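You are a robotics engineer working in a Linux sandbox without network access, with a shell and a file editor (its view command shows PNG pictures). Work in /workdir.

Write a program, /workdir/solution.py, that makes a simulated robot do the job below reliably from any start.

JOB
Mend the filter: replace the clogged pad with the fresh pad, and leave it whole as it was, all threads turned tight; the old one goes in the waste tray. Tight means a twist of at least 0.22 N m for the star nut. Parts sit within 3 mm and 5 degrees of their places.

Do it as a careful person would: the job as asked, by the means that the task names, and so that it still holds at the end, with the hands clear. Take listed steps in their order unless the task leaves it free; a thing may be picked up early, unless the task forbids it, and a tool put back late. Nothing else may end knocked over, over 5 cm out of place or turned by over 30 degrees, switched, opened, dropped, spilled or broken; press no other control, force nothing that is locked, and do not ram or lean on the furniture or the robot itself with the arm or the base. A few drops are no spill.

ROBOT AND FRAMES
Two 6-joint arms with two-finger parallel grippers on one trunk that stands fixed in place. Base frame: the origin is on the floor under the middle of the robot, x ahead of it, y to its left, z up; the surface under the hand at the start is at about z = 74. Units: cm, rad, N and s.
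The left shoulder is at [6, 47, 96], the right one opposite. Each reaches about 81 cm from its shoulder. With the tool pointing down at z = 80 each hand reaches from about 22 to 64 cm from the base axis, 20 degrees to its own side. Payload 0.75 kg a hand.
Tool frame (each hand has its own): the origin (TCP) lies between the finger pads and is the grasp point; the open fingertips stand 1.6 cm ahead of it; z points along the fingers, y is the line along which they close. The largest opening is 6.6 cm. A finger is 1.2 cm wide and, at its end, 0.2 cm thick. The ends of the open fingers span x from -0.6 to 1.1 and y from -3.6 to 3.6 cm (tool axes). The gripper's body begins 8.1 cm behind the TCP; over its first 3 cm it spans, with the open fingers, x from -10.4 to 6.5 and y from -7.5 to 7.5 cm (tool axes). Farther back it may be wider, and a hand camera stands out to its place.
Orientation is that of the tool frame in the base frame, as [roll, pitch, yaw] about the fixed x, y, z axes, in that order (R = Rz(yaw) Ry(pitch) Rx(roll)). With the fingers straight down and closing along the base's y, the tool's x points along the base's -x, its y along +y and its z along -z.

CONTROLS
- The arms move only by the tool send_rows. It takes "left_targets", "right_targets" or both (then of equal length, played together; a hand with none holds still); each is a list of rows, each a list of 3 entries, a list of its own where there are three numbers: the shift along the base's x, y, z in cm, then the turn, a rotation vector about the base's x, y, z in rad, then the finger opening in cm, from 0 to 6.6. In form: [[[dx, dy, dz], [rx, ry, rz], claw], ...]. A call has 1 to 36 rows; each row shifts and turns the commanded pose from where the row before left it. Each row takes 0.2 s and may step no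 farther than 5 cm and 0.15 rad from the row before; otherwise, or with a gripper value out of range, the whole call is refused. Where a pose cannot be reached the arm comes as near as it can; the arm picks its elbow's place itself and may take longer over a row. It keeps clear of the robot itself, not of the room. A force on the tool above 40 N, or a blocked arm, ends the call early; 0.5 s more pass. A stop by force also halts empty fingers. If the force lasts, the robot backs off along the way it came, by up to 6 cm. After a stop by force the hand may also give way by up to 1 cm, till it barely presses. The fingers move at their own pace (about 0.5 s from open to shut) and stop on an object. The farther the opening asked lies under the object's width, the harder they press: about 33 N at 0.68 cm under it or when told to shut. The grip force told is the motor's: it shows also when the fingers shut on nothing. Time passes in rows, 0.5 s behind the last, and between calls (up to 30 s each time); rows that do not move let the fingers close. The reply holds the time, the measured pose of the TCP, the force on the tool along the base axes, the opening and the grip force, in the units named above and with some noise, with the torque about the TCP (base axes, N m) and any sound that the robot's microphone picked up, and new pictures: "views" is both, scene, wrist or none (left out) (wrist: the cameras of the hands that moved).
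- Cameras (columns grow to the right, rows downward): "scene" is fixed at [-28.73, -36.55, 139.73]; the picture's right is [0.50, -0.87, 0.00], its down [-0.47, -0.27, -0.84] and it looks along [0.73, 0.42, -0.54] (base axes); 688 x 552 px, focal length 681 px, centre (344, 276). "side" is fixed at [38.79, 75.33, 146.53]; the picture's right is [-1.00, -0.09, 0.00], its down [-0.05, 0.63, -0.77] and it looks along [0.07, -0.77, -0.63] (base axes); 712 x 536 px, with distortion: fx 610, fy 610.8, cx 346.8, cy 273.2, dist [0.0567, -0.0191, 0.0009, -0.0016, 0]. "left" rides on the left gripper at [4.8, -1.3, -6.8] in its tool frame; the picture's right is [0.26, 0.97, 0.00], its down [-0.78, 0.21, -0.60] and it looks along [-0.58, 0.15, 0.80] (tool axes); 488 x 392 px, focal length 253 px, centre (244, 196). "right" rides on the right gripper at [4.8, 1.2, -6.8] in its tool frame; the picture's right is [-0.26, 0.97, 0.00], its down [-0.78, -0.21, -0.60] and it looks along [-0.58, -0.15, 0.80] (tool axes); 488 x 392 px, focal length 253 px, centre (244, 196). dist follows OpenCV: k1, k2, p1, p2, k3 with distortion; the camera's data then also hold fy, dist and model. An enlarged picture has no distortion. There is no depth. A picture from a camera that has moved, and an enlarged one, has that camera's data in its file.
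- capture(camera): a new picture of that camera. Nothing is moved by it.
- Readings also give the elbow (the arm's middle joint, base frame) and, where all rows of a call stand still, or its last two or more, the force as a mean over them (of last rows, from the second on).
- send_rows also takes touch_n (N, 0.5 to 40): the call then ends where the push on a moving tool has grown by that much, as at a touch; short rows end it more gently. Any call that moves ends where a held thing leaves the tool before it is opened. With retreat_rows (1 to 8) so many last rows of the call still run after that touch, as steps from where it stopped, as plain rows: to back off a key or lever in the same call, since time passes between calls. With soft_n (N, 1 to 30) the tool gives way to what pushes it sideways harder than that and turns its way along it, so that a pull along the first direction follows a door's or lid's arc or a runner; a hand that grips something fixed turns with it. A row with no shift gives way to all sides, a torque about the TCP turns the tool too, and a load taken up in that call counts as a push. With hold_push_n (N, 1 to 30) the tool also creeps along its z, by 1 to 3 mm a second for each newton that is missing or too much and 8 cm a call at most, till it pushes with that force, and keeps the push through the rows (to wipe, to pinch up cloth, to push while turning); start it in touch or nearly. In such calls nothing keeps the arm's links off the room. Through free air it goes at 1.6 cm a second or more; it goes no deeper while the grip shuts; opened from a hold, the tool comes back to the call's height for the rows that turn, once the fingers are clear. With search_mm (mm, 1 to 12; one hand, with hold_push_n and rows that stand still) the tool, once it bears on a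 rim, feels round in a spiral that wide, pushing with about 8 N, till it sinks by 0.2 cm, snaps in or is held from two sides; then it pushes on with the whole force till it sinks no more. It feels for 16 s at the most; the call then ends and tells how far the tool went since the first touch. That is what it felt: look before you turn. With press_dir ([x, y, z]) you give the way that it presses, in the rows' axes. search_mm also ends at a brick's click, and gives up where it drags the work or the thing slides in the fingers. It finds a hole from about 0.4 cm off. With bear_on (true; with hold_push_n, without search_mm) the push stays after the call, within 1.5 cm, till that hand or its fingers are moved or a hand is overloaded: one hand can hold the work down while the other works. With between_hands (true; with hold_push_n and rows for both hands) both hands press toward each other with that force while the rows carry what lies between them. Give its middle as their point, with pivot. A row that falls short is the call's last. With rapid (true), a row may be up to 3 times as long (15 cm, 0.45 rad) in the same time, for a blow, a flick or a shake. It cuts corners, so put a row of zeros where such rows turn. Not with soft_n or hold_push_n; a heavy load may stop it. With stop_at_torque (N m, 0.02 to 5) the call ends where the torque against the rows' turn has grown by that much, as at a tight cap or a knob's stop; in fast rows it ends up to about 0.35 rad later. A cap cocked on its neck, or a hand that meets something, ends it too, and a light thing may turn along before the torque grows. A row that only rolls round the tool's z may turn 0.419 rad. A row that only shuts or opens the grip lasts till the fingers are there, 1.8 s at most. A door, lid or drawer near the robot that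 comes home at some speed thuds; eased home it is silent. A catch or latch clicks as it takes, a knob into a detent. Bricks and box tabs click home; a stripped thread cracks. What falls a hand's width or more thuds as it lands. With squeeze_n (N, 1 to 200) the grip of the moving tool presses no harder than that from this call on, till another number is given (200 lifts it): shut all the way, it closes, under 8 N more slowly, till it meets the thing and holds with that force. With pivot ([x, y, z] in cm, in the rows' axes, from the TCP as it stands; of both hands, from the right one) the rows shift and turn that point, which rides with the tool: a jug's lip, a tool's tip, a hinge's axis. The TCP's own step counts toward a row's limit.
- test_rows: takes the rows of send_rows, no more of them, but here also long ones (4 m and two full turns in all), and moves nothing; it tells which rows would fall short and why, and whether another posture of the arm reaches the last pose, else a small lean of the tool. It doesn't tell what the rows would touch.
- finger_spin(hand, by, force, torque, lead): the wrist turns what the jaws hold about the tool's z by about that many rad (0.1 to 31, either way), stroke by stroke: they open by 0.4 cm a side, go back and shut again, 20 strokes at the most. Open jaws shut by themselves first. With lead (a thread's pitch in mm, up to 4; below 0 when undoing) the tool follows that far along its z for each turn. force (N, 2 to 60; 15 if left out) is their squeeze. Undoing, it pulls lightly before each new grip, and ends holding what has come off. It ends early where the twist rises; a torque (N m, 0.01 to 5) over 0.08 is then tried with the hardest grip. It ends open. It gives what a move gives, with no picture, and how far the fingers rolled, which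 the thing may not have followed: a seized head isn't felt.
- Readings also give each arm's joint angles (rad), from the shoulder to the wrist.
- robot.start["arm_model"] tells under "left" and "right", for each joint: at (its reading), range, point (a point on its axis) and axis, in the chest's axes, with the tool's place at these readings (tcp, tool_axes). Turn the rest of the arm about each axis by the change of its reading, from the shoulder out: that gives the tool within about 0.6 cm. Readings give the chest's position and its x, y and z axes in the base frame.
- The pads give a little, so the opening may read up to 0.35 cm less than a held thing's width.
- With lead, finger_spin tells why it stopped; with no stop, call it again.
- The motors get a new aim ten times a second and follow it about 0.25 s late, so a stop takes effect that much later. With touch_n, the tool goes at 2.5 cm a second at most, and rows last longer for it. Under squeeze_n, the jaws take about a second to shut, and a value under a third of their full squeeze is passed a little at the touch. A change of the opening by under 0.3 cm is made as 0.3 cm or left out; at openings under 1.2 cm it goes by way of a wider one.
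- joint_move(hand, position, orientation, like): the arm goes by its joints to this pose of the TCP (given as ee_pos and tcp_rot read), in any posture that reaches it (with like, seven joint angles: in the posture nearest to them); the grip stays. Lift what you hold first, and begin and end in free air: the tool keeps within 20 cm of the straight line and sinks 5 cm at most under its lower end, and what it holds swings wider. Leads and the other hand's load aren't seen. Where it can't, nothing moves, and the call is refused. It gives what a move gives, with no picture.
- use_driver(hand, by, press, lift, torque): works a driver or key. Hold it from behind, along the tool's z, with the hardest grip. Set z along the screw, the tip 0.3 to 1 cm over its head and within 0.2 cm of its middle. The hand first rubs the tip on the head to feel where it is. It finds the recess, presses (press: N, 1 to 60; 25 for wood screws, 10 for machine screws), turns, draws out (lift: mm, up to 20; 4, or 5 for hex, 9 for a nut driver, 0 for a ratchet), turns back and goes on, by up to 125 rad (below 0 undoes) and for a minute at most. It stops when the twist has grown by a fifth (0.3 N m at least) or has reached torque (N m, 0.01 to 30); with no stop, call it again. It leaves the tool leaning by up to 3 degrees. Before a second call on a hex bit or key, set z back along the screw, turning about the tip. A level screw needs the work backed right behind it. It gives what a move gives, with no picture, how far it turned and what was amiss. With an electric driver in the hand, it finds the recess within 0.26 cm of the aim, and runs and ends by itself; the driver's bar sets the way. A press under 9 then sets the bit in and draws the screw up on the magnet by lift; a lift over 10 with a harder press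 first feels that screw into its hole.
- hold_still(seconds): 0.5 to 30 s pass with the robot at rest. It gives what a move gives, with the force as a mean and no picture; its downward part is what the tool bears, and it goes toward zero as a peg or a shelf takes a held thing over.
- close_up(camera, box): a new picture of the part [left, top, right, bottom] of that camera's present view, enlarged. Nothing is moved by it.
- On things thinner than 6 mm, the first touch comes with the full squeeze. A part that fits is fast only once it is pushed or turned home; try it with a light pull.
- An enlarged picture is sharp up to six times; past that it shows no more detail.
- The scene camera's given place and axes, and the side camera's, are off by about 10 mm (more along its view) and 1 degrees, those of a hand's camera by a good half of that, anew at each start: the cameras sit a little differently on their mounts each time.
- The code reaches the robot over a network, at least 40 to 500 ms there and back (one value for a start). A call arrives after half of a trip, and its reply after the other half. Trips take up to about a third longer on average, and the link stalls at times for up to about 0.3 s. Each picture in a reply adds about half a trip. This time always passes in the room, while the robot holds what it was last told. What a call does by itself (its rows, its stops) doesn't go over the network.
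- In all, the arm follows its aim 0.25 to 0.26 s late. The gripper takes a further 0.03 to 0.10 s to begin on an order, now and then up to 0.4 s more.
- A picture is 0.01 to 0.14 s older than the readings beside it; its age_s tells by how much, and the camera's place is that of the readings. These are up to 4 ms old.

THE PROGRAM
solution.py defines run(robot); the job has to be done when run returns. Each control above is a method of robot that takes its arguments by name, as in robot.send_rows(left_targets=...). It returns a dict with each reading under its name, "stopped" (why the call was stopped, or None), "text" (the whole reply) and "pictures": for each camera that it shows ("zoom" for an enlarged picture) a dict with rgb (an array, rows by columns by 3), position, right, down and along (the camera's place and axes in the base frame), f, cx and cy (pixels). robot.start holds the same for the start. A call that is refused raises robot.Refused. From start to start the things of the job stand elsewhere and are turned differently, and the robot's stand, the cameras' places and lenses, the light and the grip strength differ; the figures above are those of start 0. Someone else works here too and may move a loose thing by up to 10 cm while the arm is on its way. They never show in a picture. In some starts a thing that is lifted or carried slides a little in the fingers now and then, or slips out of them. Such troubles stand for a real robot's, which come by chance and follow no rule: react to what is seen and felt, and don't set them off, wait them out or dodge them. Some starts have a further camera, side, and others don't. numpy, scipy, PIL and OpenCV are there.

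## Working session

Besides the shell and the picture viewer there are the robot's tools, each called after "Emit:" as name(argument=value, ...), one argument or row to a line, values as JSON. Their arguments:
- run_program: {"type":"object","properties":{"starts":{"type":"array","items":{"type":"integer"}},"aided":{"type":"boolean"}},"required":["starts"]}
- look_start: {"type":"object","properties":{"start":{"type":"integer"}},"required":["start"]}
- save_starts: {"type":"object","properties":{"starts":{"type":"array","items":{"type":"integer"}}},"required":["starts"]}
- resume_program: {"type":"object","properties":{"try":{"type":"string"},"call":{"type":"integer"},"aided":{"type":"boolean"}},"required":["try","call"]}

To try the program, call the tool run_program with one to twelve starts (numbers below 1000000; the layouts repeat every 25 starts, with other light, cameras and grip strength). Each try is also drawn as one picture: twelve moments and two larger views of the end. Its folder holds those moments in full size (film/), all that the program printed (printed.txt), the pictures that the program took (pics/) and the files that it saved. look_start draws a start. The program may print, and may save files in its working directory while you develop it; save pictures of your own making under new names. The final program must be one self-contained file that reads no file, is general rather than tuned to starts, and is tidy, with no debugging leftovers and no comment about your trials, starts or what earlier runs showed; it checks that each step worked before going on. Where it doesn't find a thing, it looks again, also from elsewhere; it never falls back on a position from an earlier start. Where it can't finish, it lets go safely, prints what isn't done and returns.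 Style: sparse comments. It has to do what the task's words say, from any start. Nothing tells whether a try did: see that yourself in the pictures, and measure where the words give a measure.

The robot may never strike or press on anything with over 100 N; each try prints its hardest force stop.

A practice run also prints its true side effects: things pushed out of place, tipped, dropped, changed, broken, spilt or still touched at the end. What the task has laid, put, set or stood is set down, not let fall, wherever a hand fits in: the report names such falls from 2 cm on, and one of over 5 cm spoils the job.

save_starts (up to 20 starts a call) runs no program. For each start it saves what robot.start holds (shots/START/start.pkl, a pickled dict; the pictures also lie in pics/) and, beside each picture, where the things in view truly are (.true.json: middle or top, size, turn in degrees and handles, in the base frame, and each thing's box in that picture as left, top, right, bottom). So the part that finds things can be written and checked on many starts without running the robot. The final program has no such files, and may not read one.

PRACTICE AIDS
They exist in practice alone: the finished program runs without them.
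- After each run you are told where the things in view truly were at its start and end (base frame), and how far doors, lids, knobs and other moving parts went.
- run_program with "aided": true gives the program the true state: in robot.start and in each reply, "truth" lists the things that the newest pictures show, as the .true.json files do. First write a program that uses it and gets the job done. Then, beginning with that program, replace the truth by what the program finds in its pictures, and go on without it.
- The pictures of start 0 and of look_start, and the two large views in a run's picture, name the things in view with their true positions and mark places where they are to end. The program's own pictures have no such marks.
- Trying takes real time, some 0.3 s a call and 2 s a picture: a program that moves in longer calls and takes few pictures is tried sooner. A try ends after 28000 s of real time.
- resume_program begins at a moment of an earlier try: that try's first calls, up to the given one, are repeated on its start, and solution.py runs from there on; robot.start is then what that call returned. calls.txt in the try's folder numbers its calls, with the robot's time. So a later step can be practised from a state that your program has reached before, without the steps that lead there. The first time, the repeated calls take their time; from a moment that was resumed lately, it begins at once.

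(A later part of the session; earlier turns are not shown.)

```bash
cd /workdir && ls && wc -l p[0-9]_*.py
```

```text
__pycache__
build.sh
cal1.pkl
cal1.py
cal2.py
crop.py
dev.py
devjob.py
devsol.py
ds.py
ed.py
exp.py
exp2.py
final.sh
fing.py
fr.py
fr2.py
fr3.py
fr4.py
gd.py
kin.py
lg.py
lib0.py
main.py
mf.py
mock.py
mont.py
off.py
orth.py
ov.py
ovm.py
p1_geo.py
p2_vis.py
p3_arm.py
p4_parts.py
p5_bench.py
p6_handle.py
p7_job.py
pics
rect.py
replay.py
runs
sb.py
seq.py
shots
slips.py
solution.py
start0
summ.py
t1.py
t10.py
t11.py
t12.py
t13.py
t14.py
t15.py
t16.py
t17.py
t18.py
t19.py
t2.py
t20.py
t3.py
t4.py
t5.py
t6.py
t7.py
t8.py
t9.py
tr.py
truth.py
vis.py
  108 p1_geo.py
  250 p2_vis.py
  294 p3_arm.py
  150 p4_parts.py
  293 p5_bench.py
  262 p6_handle.py
  257 p7_job.py
 1614 total
```

```bash
cd /workdir && cat p7_job.py p6_handle.py
```

```text
# ---------------------------------------------------------------- the job

LEAD = PITCH * SWING / np.pi
SEARCH = [shift()] * 2 + [shift(*0.18 * heading(k * DEG)) for k in (0, 180, 90, 270, 45, 225, 135, 315)]
MOST_SLIDE = 4.0
TIGHT, AIMED_TORQUE = 0.38, 0.47  # N m as read, which includes the wrist's friction


class Job(Handler):
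    def __init__(self, robot):
        super().__init__(robot)
        self.origin, self.within_reach, self.discarded = None, False, False

    def bring_near(self):
        """Draws the filter a little closer by its stack of plates, if a nut is too far to turn."""
        arm = self.main
        self.locate(arm, self.foot)
        if self.origin is None:
            self.origin = self.foot.pose
        way = min(self.nut_stretch(arm) - EASY_REACH + 0.3, MOST_SLIDE - apart(self.origin, self.foot.pose))
        if way > 0.9:
            tool = min((self.foot.pose @ R @ fingertips(0, 6.1) for R in self.foot.turns()),
                       key=lambda T: abs(arm.twist(T)))
            self.reach_round(arm, self.foot, tool, 4.2)
            arm.fingers(0)
            if arm.gap < 5.3:
                raise Mishap('the fingers did not close on the filter')
            held, bias = inv(arm.tool) @ self.foot.pose, arm.bias
            goal = shift(*way * heading(arm.bearing(self.foot.pose))) @ arm.tool
            arm.move(goal, speed=0.4)
            arm.settle(goal, 0.5, 0.6, 0.6, 3)
            arm.bias, self.foot.pose = bias, levelled(arm.tool @ held)
            arm.relax()
            arm.fingers(OPEN)
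            arm.rise(7.0)
        self.within_reach = True

    def thread(self, arm, place):
        """Slides the load down over its stud or studs."""
        part = arm.load
        turns = part.turns() if part.round else [part.turned_like(np.eye(4), inv(self.foot.pose) @ place)]

        def goals(height):
            return [self.foot.pose @ shift(part.seat[0, 3], 0, height) @ R @ inv(arm.held) for R in turns]

        def goal(height):
            return min(goals(height), key=lambda T: abs(wrap(yaw_of(T) - yaw_of(arm.tool))))

        def passes(height, aside):
            arm.move(aside @ goal(height - 0.9), speed=0.4)
            print('   try', height, aside[:2, 3], arm.miss(goal(height))[0], arm.reply[arm.hand + '_contact_force'], self.robot.off(part.name))  #DBG
            return arm.miss(goal(height))[0][2] > 0.4

        def feel_past(height):
            for aside in SEARCH:
                arm.move(goal(height + 1.3))
                self.sight_load(arm)
                arm.move(aside @ goal(height + 0.6), speed=0.4)
                arm.settle(aside @ goal(height + 0.45), 0.08, 0.3, 0.3, 5)
                if passes(height, aside):
                    return
            raise Mishap(f'the {part.name} does not go on')

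        # A nut is first held beside its stud, so that one picture shows both.
        starts = [T @ shift(-2.5 * part.round) for T in goals(STUD_TOP + 2)]
        arm.travel(min(starts, key=lambda T: abs(arm.twist(T)) + 2 * max(arm.stretch(T) - EASY_REACH, 0)))
        view = self.sight_load(arm, self.foot)
        if part.round:
            self.refine_studs(view, [part.seat[0, 3]], (0.1, 0.1, 0.2, 0.25, 0.25, 0.08))
        feel_past(STUD_TOP)
        if not part.round and not passes(NUT_SEAT, shift()):
            feel_past(NUT_SEAT)
        seat = part.seat[2, 3] + THREAD * part.round
        arm.move(goal(seat - 0.3), speed=0.8)
        print('   seat', arm.miss(goal(seat))[0], arm.reply[arm.hand + '_contact_force'], self.robot.off(part.name))  #DBG
        if arm.miss(goal(seat))[0][2] < -0.6:
            raise Mishap(f'the {part.name} sticks on its way down')
        self.restack(self.stack + [part])
        self.release(arm)

    def go_to_nut(self, nut, twist):
        arm = self.main
        height = 0 if nut.pose is None or nut in self.tight else np.clip(self.off_seat(nut)[2], 0, THREAD)
        self.locate(arm, nut)
        nut.pose = shift(z=height) @ nut.pose
        self.reach_round(arm, nut, arm.over(apply(nut.pose, (0, 0, 2.5)), twist), 2.9)

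    def regrip(self, nut, twist):
        """Closes the fingers on a nut on its stud with the wrist at this angle; returns its height over its seat."""
        arm = self.main
        arm.roll(twist - arm.twist(arm.tool))
        self.sight(arm.look(), nut, (0.5, 0.5, 7, 0.2, 0.2, 0.15))
        arm.settle(arm.over(apply(nut.pose, (0, 0, 2.5)), twist), 0.16, 0.35, 0.35, 4)
        self.grasp(arm, nut)
        return self.off_seat(nut)[2]

    def unscrew(self, nut):
        arm, undone = self.main, 0.0
        self.go_to_nut(nut, SWING)
        for _ in range(20):
            undone = max(undone, self.regrip(nut, SWING) - 0.2) + LEAD
            arm.roll(-2 * SWING, LEAD)
            nut.pose = levelled(arm.tool @ arm.held)
            if undone >= THREAD:
                before = arm.tool
                arm.rise(0.6)
                print('   pull', _, undone, arm.tool[2, 3] - before[2, 3])  #DBG
                if arm.tool[2, 3] > before[2, 3] + 0.25:
                    self.lift(arm)
                    return
            self.release(arm)
        raise Trouble('a star nut does not come off')

    def screw_down(self, nut):
        arm = self.main
        if apart(arm.tool, self.foot.pose @ nut.seat) > 1 or arm.tool[2, 3] > nut.pose[2, 3] + 3.2:
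            self.go_to_nut(nut, -SWING)
        for _ in range(20):
            height = self.regrip(nut, -SWING)
            print('   stroke %.2f' % height, arm.reply[arm.hand + '_ft_torque'][2])  #DBG
            if not arm.roll(2 * SWING, -LEAD - 0.3, 0.1 if height < 0.35 else 0.4, stop_at_torque=0.2):
                break
            self.release(arm)
        else:
            raise Trouble('a star nut does not get tight')
        torque = 0.0
        print('   halt', arm.reply['stopped'], '%.2f' % arm.twist(arm.tool), arm.reply[arm.hand + '_ft_torque'][2], [x[2] for x in self.robot.truth('star', 'filter f')])  #DBG
        for _ in range(20):
            arm.roll(0.03)
            torque = max(torque, arm.reply[arm.hand + '_ft_torque'][2])
            print('     ', round(arm.twist(arm.tool), 3), arm.reply[arm.hand + '_ft_torque'][2], [x[2] for x in self.robot.truth('star', 'filter f')])  #DBG
            if torque >= AIMED_TORQUE:
                break
        self.release(arm)
        arm.retreat(CRUISE)
        if torque < TIGHT:
            raise Mishap('a star nut is not tight yet')
        if height > 0.45:
            self.take_off(nut)
            raise Mishap('a star nut jammed above its seat')
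        self.tight.append(nut)

    def in_tray(self, part):
        return bool((np.abs(apply(inv(self.tray.pose) @ part.pose, part.hull)) < (9, 5.5, 2.8)).all())

    def take_off(self, part):
        if part.round:
            self.unscrew(part)
            self.put_aside(self.main)
        elif part is self.clogged:
            self.discard()
        else:
            self.set_aside(part)

    def discard(self):
        pad, floor = self.clogged, shift(z=0.4)
        if pad in self.stack:
            pad.pose = self.foot.pose @ pad.seat
        if self.in_tray(pad):
            for thing in (self.tray, pad):
                self.locate(self.nearest(pad.pose), thing)
            self.discarded = self.in_tray(pad)
            return
        arm = self.arm_for(pad, self.tray.pose @ floor, self.tray, self.arms)
        if arm:
            self.locate(arm, self.tray)
            self.put(arm, self.pick(arm, pad, self.tray.pose @ floor, self.tray), self.tray)

    def put_on(self, part):
        if self.arm_for(part, self.foot.pose @ part.seat, self.foot, [self.main]):
            self.sight_studs()
            self.thread(self.main, self.pick(self.main, part, self.foot.pose @ part.seat, self.foot))
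            if not part.round:
                self.main.rise(self.foot.pose[2, 3] + STUD_TOP + 3.5 - self.main.tool[2, 3])

    def step(self):
        """Does the next thing that the job needs; returns False when nothing is left."""
        if self.lost:
            self.find(self.lost[0])
            return True
        astray = [thing for thing in self.lying() if thing.seat is not None and self.is_astray(thing)]
        slack = [nut for nut in self.nuts if nut in self.stack and nut not in self.tight]
        if not self.within_reach:
            self.bring_near()
        elif astray:
            part = max(astray, key=lambda part: part.pose[2, 3])
            (self.turn_up if part.round else self.set_aside)(part)
        elif self.stack != self.wanted[:len(self.stack)]:
            self.take_off(self.stack[-1])
        elif not self.discarded:
            self.discard()
        elif slack:
            self.screw_down(slack[0])
        elif len(self.stack) < len(self.wanted):
            self.put_on(self.wanted[len(self.stack)])
        elif len(self.tight) < 2 * len(self.nuts):
            self.screw_down(self.tight[-2])  # each nut eases the other
        else:
            self.use(None)
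            return False
        return True

    def recover(self):
        """Empties the hands and lifts them clear."""
        for arm in self.arms:
            part = arm.load
            if part and arm.holds() and part not in self.stack:
                arm.retreat(CRUISE)
                self.put_aside(arm, blind=True)
            elif part:
                self.release(arm)
            elif arm.claw == 0:
                arm.fingers(min(max(arm.gap + 1.7, NUT_CLAW), OPEN))
            if part and part not in self.lost:
                self.lost.append(part)
            arm.retreat(CRUISE)

    def work(self):
        upset, setbacks = False, Counter()
        for _ in range(150):
            try:
                if upset:
                    self.recover()
                upset = False
                if not self.step():
                    return
            except (Mishap, self.robot.Refused) as mishap:
                upset, stage = True, (len(self.stack), self.discarded)
                setbacks[stage] += 1
                if setbacks[stage] > 8:
                    raise Trouble(str(mishap)) from mishap
                print(f'Trying again: {mishap}.')
        raise Trouble('it makes no headway')

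    def give_up(self):
        for _ in range(3):
            with suppress(Mishap, Trouble, self.robot.Refused):
                self.recover()
                self.use(None)
                break
        undone = ['the clogged pad is not in the waste tray'] * (not self.discarded)
        undone += [f'the {part.name} is not on the filter' for part in self.wanted if part not in self.stack]
        undone += ['the star nuts are not both made tight'] * (len(set(self.tight)) < len(self.nuts))
        print('Not done: ' + '; '.join(undone or ['the last check of the nuts']) + '.')


def run(robot):
    job = Job(robot)
    try:
        job.work()
    except Trouble as trouble:
        print(f'Giving up: {trouble}.')
        job.give_up()
    else:
        print('The filter has the fresh pad and tight nuts; the clogged pad lies in the waste tray.')


# ---------------------------------------------------------------- handling

HAND = np.array([(x, y, -8.1) for x in np.linspace(-10.4, 6.5, 7) for y in np.linspace(-7.5, 7.5, 6)]
                + [(x, y, -5.9) for x in (4, 5.7) for y in (-2, 0, 2)]
                + [(FINGER_X + k * (0.5 + 0.3 * t), side * (3.55 + 0.47 * t), TIP - t)
                   for t in (0, 1.5, 3, 4.5, 6) for k in (-1, 1) for side in (-1, 1)])
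WORKSPACE = (57.0, 60.0)
LEANS = (-40 * DEG, 50 * DEG)
SWING = 2.7
NUT_CLAW = 5.2
BARRED = 100


class Handler(Bench):
    """Chooses grips and places, and carries parts."""

    def __init__(self, robot):
        super().__init__(robot)
        self.missed = []

    def obstacles(self, *ignored):
        found = [(np.eye(4), STAND)]
        if not any(thing is self.foot or thing in self.stack for thing in ignored):
            found.append((self.foot.pose, box(LENGTH + 1, 5.8, 0, 12.0)))
        return found + [(thing.pose, thing.solid) for thing in self.lying() if thing not in ignored]

    def strain(self, arm, tool, obstacles):
        """How unwelcome a tool pose is for its reach, room, earlier misses and wrist angles."""
        points = apply(tool, HAND)
        room = min(distance_to(points, T, solid) for T, solid in obstacles)
        misses = sum(norm(step_between(T, tool) * (3, 3, 3, 1, 1, 1)) < 1.2 for T in self.missed)
        bend, twist = arm.bend(tool), abs(arm.twist(tool))
        return (2 * max(arm.stretch(tool) - EASY_REACH, 0) ** 2 + 4 * max(2.0 - room, 0) ** 2 + 2 * misses
                + 30 * max(abs(bend - 1.25) - 0.8, 0) + 0.2 * twist + BARRED * (twist > SWING))

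    def strains(self, arm, part, T, obstacles):
        """The strain of each grip (rows) and turn (columns) on the part at T."""
        return np.array([[awkward + self.strain(arm, T @ R @ grip, obstacles) for R in part.turns()]
                         for awkward, grip in part.grips])

    def checked_strains(self, arm, part, T, obstacles):
        """Bars awkward grips on the filter, and those that the robot refuses near its stand."""
        strains = self.strains(arm, part, T, obstacles)
        for k, j in np.argwhere(strains < BARRED):
            awkward, grip = part.grips[k]
            tool = arm.leaned(T @ part.turns()[j] @ grip)
            if T[2, 3] > TABLE + 3 and awkward > 1.5:
                strains[k, j] += BARRED
            elif distance_to(apply(tool, HAND), np.eye(4), STAND) < 3 and not arm.reaches(tool):
                strains[k, j] += BARRED
        return strains

    def taking(self, arm, part):
        return self.checked_strains(arm, part, part.pose, self.obstacles(part))

    def giving(self, arm, part, place, into):
        return self.checked_strains(arm, part, place, self.obstacles(into, *[part] * (part not in self.stack)))

    def best_grip(self, arm, part, place, into):
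        """(strain, grip, end pose) of the easiest way for this arm to take the part to a place."""
        here, there = self.taking(arm, part), self.giving(arm, part, place, into)
        total = here[:, :, None] + there[:, None, :]
        if into is self.foot and part in self.plates:
            total += 3 * (1 - np.eye(2))  # a plate goes back the same way round
        k, first, last = np.unravel_index(total.argmin(), total.shape)
        turns = part.turns()
        return total.min(), turns[first] @ part.grips[k][1], place @ turns[last] @ inv(turns[first])

    def free_spot(self, part, legs):
        """(strain, place) of the handiest place on the bare table for these (arm, strain of each grip) legs."""
        obstacles, arms = self.obstacles(*[part] * (part not in self.stack)), [arm for arm, _ in legs]
        outline = np.vstack([rectangle(part.size[0], part.size[1] + 2, 0)[::2, :3], (0, 0, 0)])
        spots = []
        for x, y in np.mgrid[24:55:2, -58:59:2].reshape(2, -1).T:
            stretch = {arm: arm.stretch(shift(x, y, TABLE + 2) @ DOWN) for arm in self.arms}
            if max(stretch[arm] for arm in arms) > EASY_REACH + 12:
                continue
            cost = 0.1 * apart(shift(x, y), self.foot.pose)
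            cost += 0.3 * sum(max(s - 55 if arm in arms else 70 - s, 0) for arm, s in stretch.items())
            for yaw in np.arange(0, np.pi, np.pi / (1 if part.round else 2 if len(arms) == 1 else 6)):
                T = upright(x, y, yaw)
                points = apply(T, outline)
                room = min(distance_to(points, P, solid) for P, solid in obstacles)
                if room > 1.5 and (np.abs(points[:, :2]) < WORKSPACE).all():
                    spots.append((cost + 0.6 * max(3 - room, 0), T))
        if not spots:
            raise Trouble(f'there is no room for the {part.name}')
        best = (np.inf,)
        for cost, T in sorted(spots, key=lambda spot: spot[0])[:400]:
            if cost + sum(np.min(other_end) for _, other_end in legs) > best[0]:
                break
            strain = sum((other_end + self.strains(arm, part, T, obstacles).min(1)).min() for arm, other_end in legs)
            best = min(best, (cost + strain, strain, T), key=lambda spot: spot[0])
        return best[1:]

    def reach_round(self, arm, part, tool, depth):
        """Lowers the open fingers round a part to this pose, after a last look from depth above."""
        self.missed.append(tool)
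        before, back = part.pose, UP if part.round else part.pose[:3, 2]
        arm.travel(arm.leaned(shift(*back * (depth + 0.3)) @ tool),
                   claw=NUT_CLAW if part.round and part in self.stack else OPEN)
        self.sight(arm.look(), part, (0.7, 0.7, 1.5, 0.25, 0.25, 0.15))
        moved = part.pose @ inv(before)
        if part.round:
            moved = shift(*apply(part.pose, UP * KNOB_MIDDLE) - apply(before, UP * KNOB_MIDDLE))
        goal = arm.leaned(moved @ tool)
        arm.settle(shift(*back * depth) @ goal, 0.15, 0.45, 0.8, 4)
        arm.move(goal, speed=0.6)
        arm.settle(goal, 0.35, 0.3, 0.18, 2)
        if arm.miss(goal)[0][2] < -0.55:
            raise Mishap(f'the fingers did not get round the {part.name}')

    def grasp(self, arm, part):
        arm.fingers(0)
        held = inv(arm.tool) @ part.pose
        if not -0.5 < arm.gap - part.size[np.abs(held[1, :3]).argmax()] < 0.2:
            raise Mishap(f'the fingers did not close on the {part.name}')
        arm.load, arm.held, arm.held_gap, self.missed = part, held, arm.gap, []
        arm.relax()

    def lift(self, arm):
        part = arm.load
        if part in self.stack:
            arm.rise(self.foot.pose[2, 3] + STUD_TOP + 1.5 - part.pose[2, 3], 1.0)
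            self.unstack(part)
        else:
            under = STAND[1, 0] + 2.5 - apply(part.pose, part.hull)[:, 0].min()
            if under > 0:
                arm.move(shift(z=0.8) @ arm.tool, shift(under, 0, 0.8) @ arm.tool, speed=1.0)
            arm.rise(2.0, 1.0)
        self.sight_load(arm)

    def pick(self, arm, part, place, into=None):
        """Picks a part up in the way that suits a place, and returns the pose it is to have there."""
        self.locate(arm, part)
        _, grip, place = self.best_grip(arm, part, place, into)
        self.reach_round(arm, part, part.pose @ grip, part.size[2] + 0.4)
        self.grasp(arm, part)
        self.lift(arm)
        return place

    def release(self, arm):
        part, arm.load = arm.load, None
        part.pose = levelled(arm.tool @ arm.held)
        arm.relax()
        arm.fingers(NUT_CLAW if part.round else OPEN)

    def put(self, arm, place, into=None, blind=False):
        part = arm.load

        def goal(height):
            T = arm.leaned(place @ inv(arm.held))
            return shift(z=height + part.lowest(place) - part.lowest(T @ arm.held)) @ T

        arm.travel(goal(4.0))
        if not blind:
            self.sight_load(arm, into)
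        arm.settle(goal(4.0), 0.3, 1.0, 1.0, 3)
        arm.move(goal(-0.3), speed=0.8)
        if not blind and arm.miss(goal(0))[0][2] < -0.7:
            raise Mishap(f'something lies in the way of the {part.name}')
        self.release(arm)
        arm.rise(4.0)

    def put_aside(self, arm, blind=False):
        """Lays the load on a free spot, as nearly upright as the hand can lean."""
        lean = np.clip(np.arctan2(-arm.held[0, 2], -arm.held[2, 2]), *LEANS)
        resting = pose((spin(y=lean) @ DOWN @ arm.held)[:3, :3])
        resting = shift(z=-arm.load.lowest(resting)) @ resting
        as_held = replace(arm.load, grips=[(0, resting @ inv(arm.held))])
        _, spot = self.free_spot(as_held, [(arm, 0)])
        R = as_held.turns()[self.strains(arm, as_held, spot, self.obstacles()).argmin()]
        self.put(arm, spot @ R @ resting, blind=blind)

    def set_aside(self, part):
        if part in self.stack:
            part.pose = self.foot.pose @ part.seat
        arm, strains = self.taker_of(part)
        self.put(arm, self.pick(arm, part, self.free_spot(part, [(arm, strains)])[1]))

    def turn_up(self, nut):
        """Turns a fallen nut toward upright, about the line between the fingers."""
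        top, obstacles, options = nut.pose[:3, 2], self.obstacles(nut), []
        on_filter = nut.lowest(nut.pose) > TABLE + 3
        step = 30 if abs(top[2]) > 0.9 else 90 if on_filter and abs(top[2]) < 0.3 else 180
        for yaw in np.arctan2(top[1], top[0]) + np.arange(0, 360, step) * DEG:
            tilt = np.arctan2(top[:2] @ heading(yaw), top[2])
            for lean in np.linspace(*LEANS, 10):
                tool = shift(*apply(nut.pose, UP * KNOB_MIDDLE)) @ spin(z=yaw) @ spin(y=lean) @ fingertips(0, -0.5)
                cost = 8 * abs(lean - tilt - np.clip(lean - tilt, *LEANS)) + abs(lean - tilt / 2)
                if on_filter:
                    cost = 20 * abs(tool[:3, 1] @ self.foot.pose[:3, 0]) + abs(lean)  # between barb and stud
                options += [(cost + self.strain(arm, tool, obstacles) + 3 * (arm is not self.main), arm, tool)
                            for arm in self.arms]
        for _, arm, tool in sorted(options, key=lambda option: option[0])[:20]:
            if arm.reaches(arm.leaned(tool)):
                break
        else:
            raise Trouble('a star nut lies out of reach')
        self.prepare(arm)
        self.use(arm)
        self.reach_round(arm, nut, tool, 3.4)
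        self.grasp(arm, nut)
        self.lift(arm)
        self.put_aside(arm)
        self.lose(nut)

    def drag_clear(self, part):
        """Slides a plate that is hard to get round to a better place, with the fingertips pressed on its top."""
        obstacles, ways = self.obstacles(part), []
        outline = rectangle(*part.size[:2], 0)[:, :3]
        for way in (length * heading(k * DEG) for length in (4, 7, 10) for k in range(0, 360, 30)):
            swept = np.vstack([apply(shift(*way * t) @ part.pose, outline) for t in (0.4, 0.7, 1)])
            if min(distance_to(swept, *obstacle) for obstacle in obstacles[1:]) > 0.3:
                strain = min(self.strains(arm, part, shift(*way) @ part.pose, obstacles).min() for arm in self.arms)
                ways.append((strain + 0.3 * norm(way), way))
        presses = replace(part, grips=[(abs(lean), spin(z=np.pi / 2) @ fingertips(0, part.size[2], lean))
                                       for lean in (0, 0.3, -0.3, 0.6, -0.6)])
        strains = np.array([self.checked_strains(arm, presses, part.pose, obstacles) for arm in self.arms])
        if not ways or strains.min() > BARRED:
            raise Trouble(f'the {part.name} lies out of reach')
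        way = min(ways, key=lambda option: option[0])[1]
        hand, k, j = np.unravel_index(strains.argmin(), strains.shape)
        arm, self.missed = self.arms[hand], []
        self.locate(arm, part)
        before, tool = part.pose, part.pose @ part.turns()[j] @ presses.grips[k][1]
        arm.travel(arm.leaned(shift(z=3) @ tool), claw=OPEN)
        arm.move(arm.leaned(shift(z=0.5) @ tool), speed=0.6)
        arm.send([(arm.command, OPEN)] * 8 + arm.rows_to([shift(*way) @ arm.tool], 0.6, OPEN),
                 hold_push_n=4, press_dir=[0, 0, -1])
        arm.retreat(CRUISE)
        part.pose = shift(*way) @ before
        self.locate(arm, part)
        if apart(before, part.pose) < 1:
            raise Mishap(f'the {part.name} does not slide')

    def taker_of(self, part):
        """The arm that picks the part up most easily, and the strain of each grip."""
        arms = [self.main] if part in self.stack else self.arms
        return min(((arm, self.taking(arm, part).min(1)) for arm in arms),
                   key=lambda leg: leg[1].min() - (leg[0] is self.main))

    def arm_for(self, part, place, into, arms):
        """The one of these arms that takes the part to a place; None if it first had to be moved elsewhere."""
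        direct = {arm: self.best_grip(arm, part, place, into)[0] for arm in arms
                  if arm is self.main or part not in self.stack}
        arm = min(direct, key=direct.get)
        if direct[arm] < 4:
            return arm
        first = self.taker_of(part)
        if first[1].min() + 5 * len(self.missed) > 25 and not part.round and part not in self.stack:
            self.drag_clear(part)
            return None
        last = min(((other, self.giving(other, part, place, into).min(1)) for other in arms),
                   key=lambda leg: leg[1].min())
        strain, spot = self.free_spot(part, [first, last])
        if direct[arm] < strain + 3 or apart(spot, part.pose) < 2 and not self.missed:
            return arm
        self.put(first[0], self.pick(first[0], part, spot))
        return None
```

```bash
cd /workdir && cat p1_geo.py p3_arm.py
```

```text
"""Replace the clogged pad of a plate filter.

The hand cameras find every part by fitting its edges; each arm calibrates itself on what it sees.
Lengths are in cm, poses are 4x4 matrices, and a part's origin is the middle of its underside.
"""
from collections import Counter
from contextlib import suppress
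from dataclasses import dataclass, field, replace
from functools import cached_property
from itertools import combinations

import cv2
import numpy as np
from scipy.optimize import least_squares
from scipy.spatial.transform import Rotation

TABLE = 74.0
OPEN = 6.6
TIP = 1.6
UP = np.array([0.0, 0.0, 1.0])
DEG = np.pi / 180


class Mishap(Exception):
    """A move that went wrong and can be tried again."""


class Trouble(Exception):
    """A step that could not be done."""


# ---------------------------------------------------------------- geometry

def turn(v):
    return cv2.Rodrigues(np.array(v, float))[0]


def turn_vector(R):
    return Rotation.from_matrix(R).as_rotvec()


def pose(R=np.eye(3), p=(0, 0, 0)):
    T = np.eye(4)
    T[:3, :3], T[:3, 3] = R, p
    return T


def shift(x=0.0, y=0.0, z=0.0):
    return pose(p=(x, y, z))


def spin(x=0.0, y=0.0, z=0.0):
    return pose(turn((x, y, z)))


def upright(x, y, yaw, z=TABLE):
    return shift(x, y, z) @ spin(z=yaw)


def inv(T):
    return pose(T[:3, :3].T, -T[:3, :3].T @ T[:3, 3])


def apply(T, points):
    return np.asarray(points, float) @ T[:3, :3].T + T[:3, 3]


def nudge(T, step):
    """T turned by step[:3] and shifted by step[3:], in its own axes."""
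    return T @ pose(turn(step[:3]), step[3:])


def step_between(A, B):
    D = inv(A) @ B
    return np.r_[turn_vector(D[:3, :3]), D[:3, 3]]


def yaw_of(T):
    return np.arctan2(T[1, 0], T[0, 0])


def tilt_of(T):
    return np.arccos(np.clip(T[2, 2], -1, 1))


def levelled(T, height=0.0):
    """T set upright about the point at this height on its axis."""
    x, y, z = apply(T, (0, 0, height))
    return upright(x, y, yaw_of(T), z - height)


def wrap(angle, period=2 * np.pi):
    return (angle + period / 2) % period - period / 2


def heading(yaw):
    return np.array([np.cos(yaw), np.sin(yaw)])


def norm(v):
    return np.linalg.norm(v, axis=-1)


def apart(A, B):
    return norm(A[:2, 3] - B[:2, 3])


DOWN = spin(x=np.pi)


# ---------------------------------------------------------------- arms

JOINTS = [0, 1, 3, 4, 5, 6]
FRICTION = np.array([4.5, 12.0, 8.0, 2.5, 2.0, 5.0]) / 1000
SAG = np.array([0.0, -17.0, -12.0, 0.0, 2.0, 0.0]) / 1000
REACH = 60.2
CRUISE = TABLE + 16.0
FINGER_X = 0.3
FINGER = ((0.5, 1.65, 0.0, 0.25), (1.9, -3.0, 0.15, 2.4), (2.3, -4.5, 0.2, 3.0), (2.3, -6.0, 0.2, 3.0))
FINGER_CORNER = (0.8, 0.0, 1.5)
STAND = box(30, 200, 0, TABLE + 9.6, x=3.5)
OVERHANG = np.array([(x, y, TABLE + z) for x in (-10, 17.3) for y in range(-70, 71, 2) for z in (1.5, 9.5)])


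class Arm:
    """One arm. Poses are true ones: the joint readings corrected by the calibrated offsets."""

    def __init__(self, robot, hand):
        self.robot, self.hand = robot, hand
        model, chest = robot.start['arm_model'][hand], np.array(robot.start['chest position'])
        self.home = np.array(model['at'])[JOINTS]
        self.points = np.array(model['point'])[JOINTS] + chest
        self.axes = np.array(model['axis'])[JOINTS]
        self.axes /= norm(self.axes)[:, None]
        self.rest = pose(Rotation.from_matrix(np.array(model['tool_axes']).T).as_matrix(), model['tcp'] + chest)
        self.shoulder = self.points[1]
        self.wrist = apply(inv(self.rest), self.points[4])
        self.offsets, self.mount_error = np.zeros(6), np.zeros(6)
        self.sightings, self.finger_marks, self.calibrated = [], [], False
        self.claw, self.load, self.held, self.held_gap = OPEN, None, None, None
        self.take(robot.start)
        self.mount = inv(self.read) @ View(robot.start['pictures'][hand]).camera
        self.command, self.goal, self.slack, self.bias = self.read, None, np.zeros(6), SAG
        self.reset_command()

    def forward(self, q, jacobian=False):
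        T, axes, points = np.eye(4), [], []
        for axis, point, angle in zip(self.axes, self.points, q - self.home):
            axes.append(T[:3, :3] @ axis)
            points.append(apply(T, point))
            R = turn(axis * angle)
            T = T @ pose(R, point - R @ point)
        T = T @ self.rest
        if not jacobian:
            return T
        return T, np.hstack([np.cross(axes, T[:3, 3] - points), axes]).T

    def inverse(self, goal, q):
        for _ in range(60):
            T, J = self.forward(q, True)
            miss = np.r_[goal[:3, 3] - T[:3, 3], turn_vector(goal[:3, :3] @ T[:3, :3].T)]
            if np.abs(miss).max() < 1e-4:
                break
            dq = np.linalg.solve(J.T @ J + 1e-4 * np.eye(6), J.T @ miss)
            q = q + dq * min(1, 0.3 / np.abs(dq).max())
            q[2] = max(q[2], 0.24)
        return q

    def take(self, reply):
        self.reply = reply
        self.read = pose(Rotation.from_euler('xyz', reply[self.hand + '_tcp_rot']).as_matrix(),
                         reply[self.hand + '_ee_pos'])
        self.q = self.inverse(self.read, np.array(reply[self.hand + '_joint angles'])[JOINTS])
        self.gap = reply[self.hand + '_finger_gap']

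    @property
    def tool(self):
        return self.forward(self.q + self.offsets)

    def stretch(self, T):
        """From shoulder to wrist; a low wrist counts for more, as the shoulder nears its end stop."""
        way = apply(T, self.wrist) - self.shoulder
        return max(norm(way), norm(way) / np.cos(max(10 * DEG - np.arcsin(way[2] / norm(way)), 0)) - 0.4)

    def bend(self, T):
        """About the wrist's downward bend at T; near zero the forearm swings round."""
        way = apply(T, self.wrist) - self.shoulder
        forearm = np.arcsin(way[2] / norm(way)) - np.arccos(min(norm(way) / REACH, 1))
        return forearm - np.arctan2(T[2, 2], T[:2, 2] @ way[:2] / norm(way[:2]))

    def leaned(self, T, reach=REACH, pivot=None):
        """T leaned about its TCP, or a pivot, by as little as brings it within reach."""
        axis = np.cross(T[:3, 3] - self.shoulder, UP)
        about = pose(p=T[:3, 3] if pivot is None else pivot)
        for angle in np.arange(0, 45, 0.5) * DEG:
            leaning = about @ spin(*axis / norm(axis) * angle) @ inv(about) @ T
            if self.stretch(leaning) <= reach:
                break
        return leaning

    def bearing(self, T):
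        """The direction from T back to the shoulder."""
        x, y = self.shoulder[:2] - T[:2, 3]
        return np.arctan2(y, x)

    def twist(self, T):
        """About the wrist's angle at T, clockwise from above."""
        return wrap(self.bearing(T) - yaw_of(T))

    def over(self, point, twist=0.0):
        T = pose(p=point)
        return T @ spin(z=self.bearing(T) - twist) @ DOWN

    # -- motion

    def reset_command(self):
        """Gives the arm a known command, as rows are relative and a stop changes it. For free air only."""
        command = self.forward(self.q + SAG)
        angles = Rotation.from_matrix(command[:3, :3]).as_euler('xyz')
        try:
            self.take(self.robot.joint_move(hand=self.hand, position=command[:3, 3].tolist(),
                                            orientation=angles.tolist(), like=self.reply[self.hand + '_joint angles']))
        except self.robot.Refused:
            return
        self.command, self.goal, self.slack, self.bias = command, None, np.zeros(6), SAG

    def targets(self, rows):
        befores = [self.command] + [T for T, _ in rows]
        return {self.hand + '_targets': [[(T[:3, 3] - before[:3, 3]).tolist(),
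                                          turn_vector(T[:3, :3] @ before[:3, :3].T).tolist(), float(claw)]
                                         for before, (T, claw) in zip(befores, rows)]}

    def send(self, rows, **options):
        """Plays (command pose, claw) rows; returns whether they all ran."""
        self.goal = None
        for first in range(0, len(rows), 36):
            batch = rows[first:first + 36]
            self.take(self.robot.send_rows(**self.targets(batch), **options))
            self.command, self.claw = batch[-1]
            halted = self.reply['stopped'] or 'out of reach' in self.reply['text']
            if halted:
                self.command, self.slack = self.read, np.zeros(6)
            if self.load and not self.holds():
                raise Mishap(f'the {self.load.name} slipped out of the fingers')
            if halted:
                return False
        return True

    def rows_to(self, goals, speed, claw):
        """Rows along straight lines through goals, with each joint's friction added in its direction of travel."""
        rows, q, T, last = [], self.q + self.offsets, self.tool, self.command
        for goal in goals:
            change = goal[:3, 3] - T[:3, 3]
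            tilt = np.cross(T[:3, 2], goal[:3, 2])
            tilt *= np.arcsin(min(norm(tilt), 1)) / max(norm(tilt), 1e-9)
            roll = turn_vector((turn(tilt) @ T[:3, :3]).T @ goal[:3, :3])[2]
            wanted = self.twist(goal) - self.twist(T) + wrap(self.bearing(T) - self.bearing(goal))
            roll = wanted + wrap(roll - wanted)
            n = int(max(norm(change) / speed, (abs(roll) + norm(tilt)) / 0.12)) + 1
            for t in np.arange(1, n + 1) / n:
                between = pose(turn(tilt * t) @ T[:3, :3] @ turn(UP * roll * t), T[:3, 3] + change * t)
                before, q = q, self.inverse(self.leaned(between, REACH + 0.25), q)
                self.slack = np.clip(self.slack + (q - before) / 0.001, -1, 1)
                aim = self.forward(q - self.offsets + self.bias + FRICTION * self.slack)
                jump = step_between(last, aim)
                parts = int(max(norm(jump[:3]) / 0.145, norm(jump[3:]) / 4.8)) + 1
                rows += [(nudge(last, jump * k / parts), claw) for k in range(1, parts + 1)]
                last = aim
            rows += rows[-1:] * 2
            T = goal
        return rows

    def move(self, *goals, speed=3.0, claw=None):
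        if not self.send(self.rows_to(goals, speed, self.claw if claw is None else claw)):
            raise Mishap(f'the {self.hand} arm was stopped')
        self.goal = goals[-1]

    def route(self, goal):
        """The way to goal over everything on the table."""
        return [shift(z=CRUISE - T[2, 3]) @ T for T in (self.tool, goal) if T[2, 3] < CRUISE] + [goal]

    def travel(self, goal, claw=None):
        self.move(*self.route(goal), claw=claw)

    def reaches(self, goal):
        """Asks the robot whether it can go to goal, once the other arm is out of the way."""
        slack = self.slack
        rows = self.rows_to(self.route(goal), 4.5, OPEN)
        self.slack = slack
        answer = self.robot.test_rows(**self.targets(rows[::-4][::-1]))['text']
        return 'short' not in answer or 'other arm' in answer

    def rise(self, height, speed=2.0):
        self.move(shift(z=height) @ self.tool, speed=speed)

    def retreat(self, height):
        """Goes up to this height, nearer to the shoulder where straight up is out of reach."""
        for back in (0, 2, 4):
            goal = shift(*back * heading(self.bearing(self.tool)), max(height - self.tool[2, 3], 0.5)) @ self.tool
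            if self.send(self.rows_to([goal], 2.0, self.claw)):
                break
        self.reset_command()

    def miss(self, goal):
        return goal[:3, 3] - self.tool[:3, 3], norm(step_between(self.tool, goal)[:3])

    def settle(self, goal, sideways, below, above, tries):
        """Corrects a pose in free air until the readings agree with it; its height may be off by below or above."""
        for _ in range(tries):
            error, angle = self.miss(goal)
            height_ok = -above < error[2] < below
            if norm(error[:2]) < sideways and height_ok and angle < 8 * DEG * sideways:
                break
            if self.goal is not None:
                lag = self.inverse(self.goal, self.q + self.offsets) - self.q - self.offsets
                self.bias = np.clip(self.bias + 0.6 * np.clip(lag, -0.02, 0.02), SAG - 0.04, SAG + 0.04)
            self.move(shift(z=-np.clip(error[2] + 0.04, -above / 2, below)) @ goal if height_ok else goal)

    def holds(self):
        return self.claw == 0 and self.gap > self.held_gap - 0.6

    def fingers(self, claw):
        self.send([(self.command, claw)] * 2)

    def relax(self):
        """Takes the strain off a hand that something holds in place."""
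        self.slack = np.zeros(6)
        self.send([(self.forward(self.q + self.bias), self.claw)])

    def roll(self, angle, rise=0.0, step=0.4, **options):
        n = int(abs(angle) / step) + 1
        return self.send([(shift(z=rise * k / n) @ self.command @ spin(z=angle * k / n), self.claw)
                          for k in range(1, n + 1)], **options)

    # -- camera

    def camera_at(self, q, offsets, mount_error):
        return self.forward(q + offsets) @ nudge(self.mount, mount_error)

    def look(self, window=None):
        if window is None:
            picture = self.robot.capture(camera=self.hand)['pictures'][self.hand]
        else:
            picture = self.robot.close_up(camera=self.hand, box=window)['pictures']['zoom']
        view = View(picture)
        view.q = self.inverse(view.camera @ inv(self.mount), self.q)
        view.camera = self.camera_at(view.q, self.offsets, self.mount_error)
        view.tool = self.forward(view.q + self.offsets)
        for side in (-1, 1):
            for pair in zip(FINGER, FINGER[1:]):
                view.cover(apply(view.tool, [(FINGER_X + k * half, side * (self.gap / 2 + y), z)
                                             for half, z, *ys in pair for y in ys for k in (-1, 1)]))
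        ahead = apply(inv(view.camera), OVERHANG)[:, 2] > 2
        if ahead.any() and not self.load:
            view.cover(OVERHANG[ahead])
        return view

    def mark_fingers(self):
        """Notes where the open fingertips' corners appear."""
        view = self.look([114, 60, 374, 268])
        grey = view.log.mean(2)
        for side in (-1, 1):
            corner = np.array(FINGER_CORNER) + (0, side * self.gap / 2, 0)
            expected = view.pixels(apply(view.tool, corner))
            low = np.maximum(expected - 70, 0).astype(int)
            patch = grey[low[1]:low[1] + 140, low[0]:low[0] + 140]
            dark, bright = np.percentile(patch, (4, 70))
            count, labels, stats, _ = cv2.connectedComponentsWithStats((patch < (dark + bright) / 2).astype(np.uint8))
            if bright - dark < 0.6 or count < 2:
                continue
            pixels = np.argwhere(labels == 1 + stats[1:, 4].argmax())[:, ::-1] + low
            outward = view.pixels(apply(view.tool, corner + (0.6, -side * 0.3, 0.6))) - expected
            found = pixels[np.argsort(pixels @ outward)[-3:]].mean(0)
            if norm(found - expected) < 60:
                self.finger_marks.append((corner, (found - view.centre) / view.f))

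    def calibrate(self, landmark):
        """Solves joint offsets, camera mount and the pose of the upright landmark from its sightings."""
        x = np.r_[self.offsets, self.mount_error, 0.0, landmark[:2, 3], yaw_of(landmark)]
        spread = np.r_[np.array([1, 1, 1.2, 2, 1.5, 5, 0.5, 0.5, 0.5]) * DEG, 0.4, 0.4, 0.4, 0.15]

        def residuals(x):
            out = [x[:13] / spread / 2]
            for q, seen, root in self.sightings:
                there = self.camera_at(q, x[:6], x[6:12]) @ seen
                out.append(root @ step_between(there, upright(*x[13:], TABLE + x[12])) / 2)
            for corner, ray in self.finger_marks:
                p = apply(inv(nudge(self.mount, x[6:12])), corner)
                out.append((p[:2] / p[2] - ray) / 0.006)
            return np.concatenate(out)

        for loss in ('soft_l1', 'cauchy'):
            x = least_squares(residuals, x, loss=loss, x_scale='jac', max_nfev=12).x
        self.offsets, self.mount_error = x[:6], x[6:12]
        misfits = norm(residuals(x)[13:13 + 6 * len(self.sightings)].reshape(-1, 6))
        return upright(*x[13:], TABLE + x[12]), misfits

    def note(self, view, found):
        floor = np.diag(np.array([0.15 * DEG] * 3 + [0.04] * 3) ** 2)
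        covariance = np.linalg.inv(found.information + np.eye(6) * 1e-2) + floor
        root = np.linalg.cholesky(np.linalg.inv(covariance)).T
        self.sightings.append((view.q, inv(view.camera) @ found.pose, root))
```

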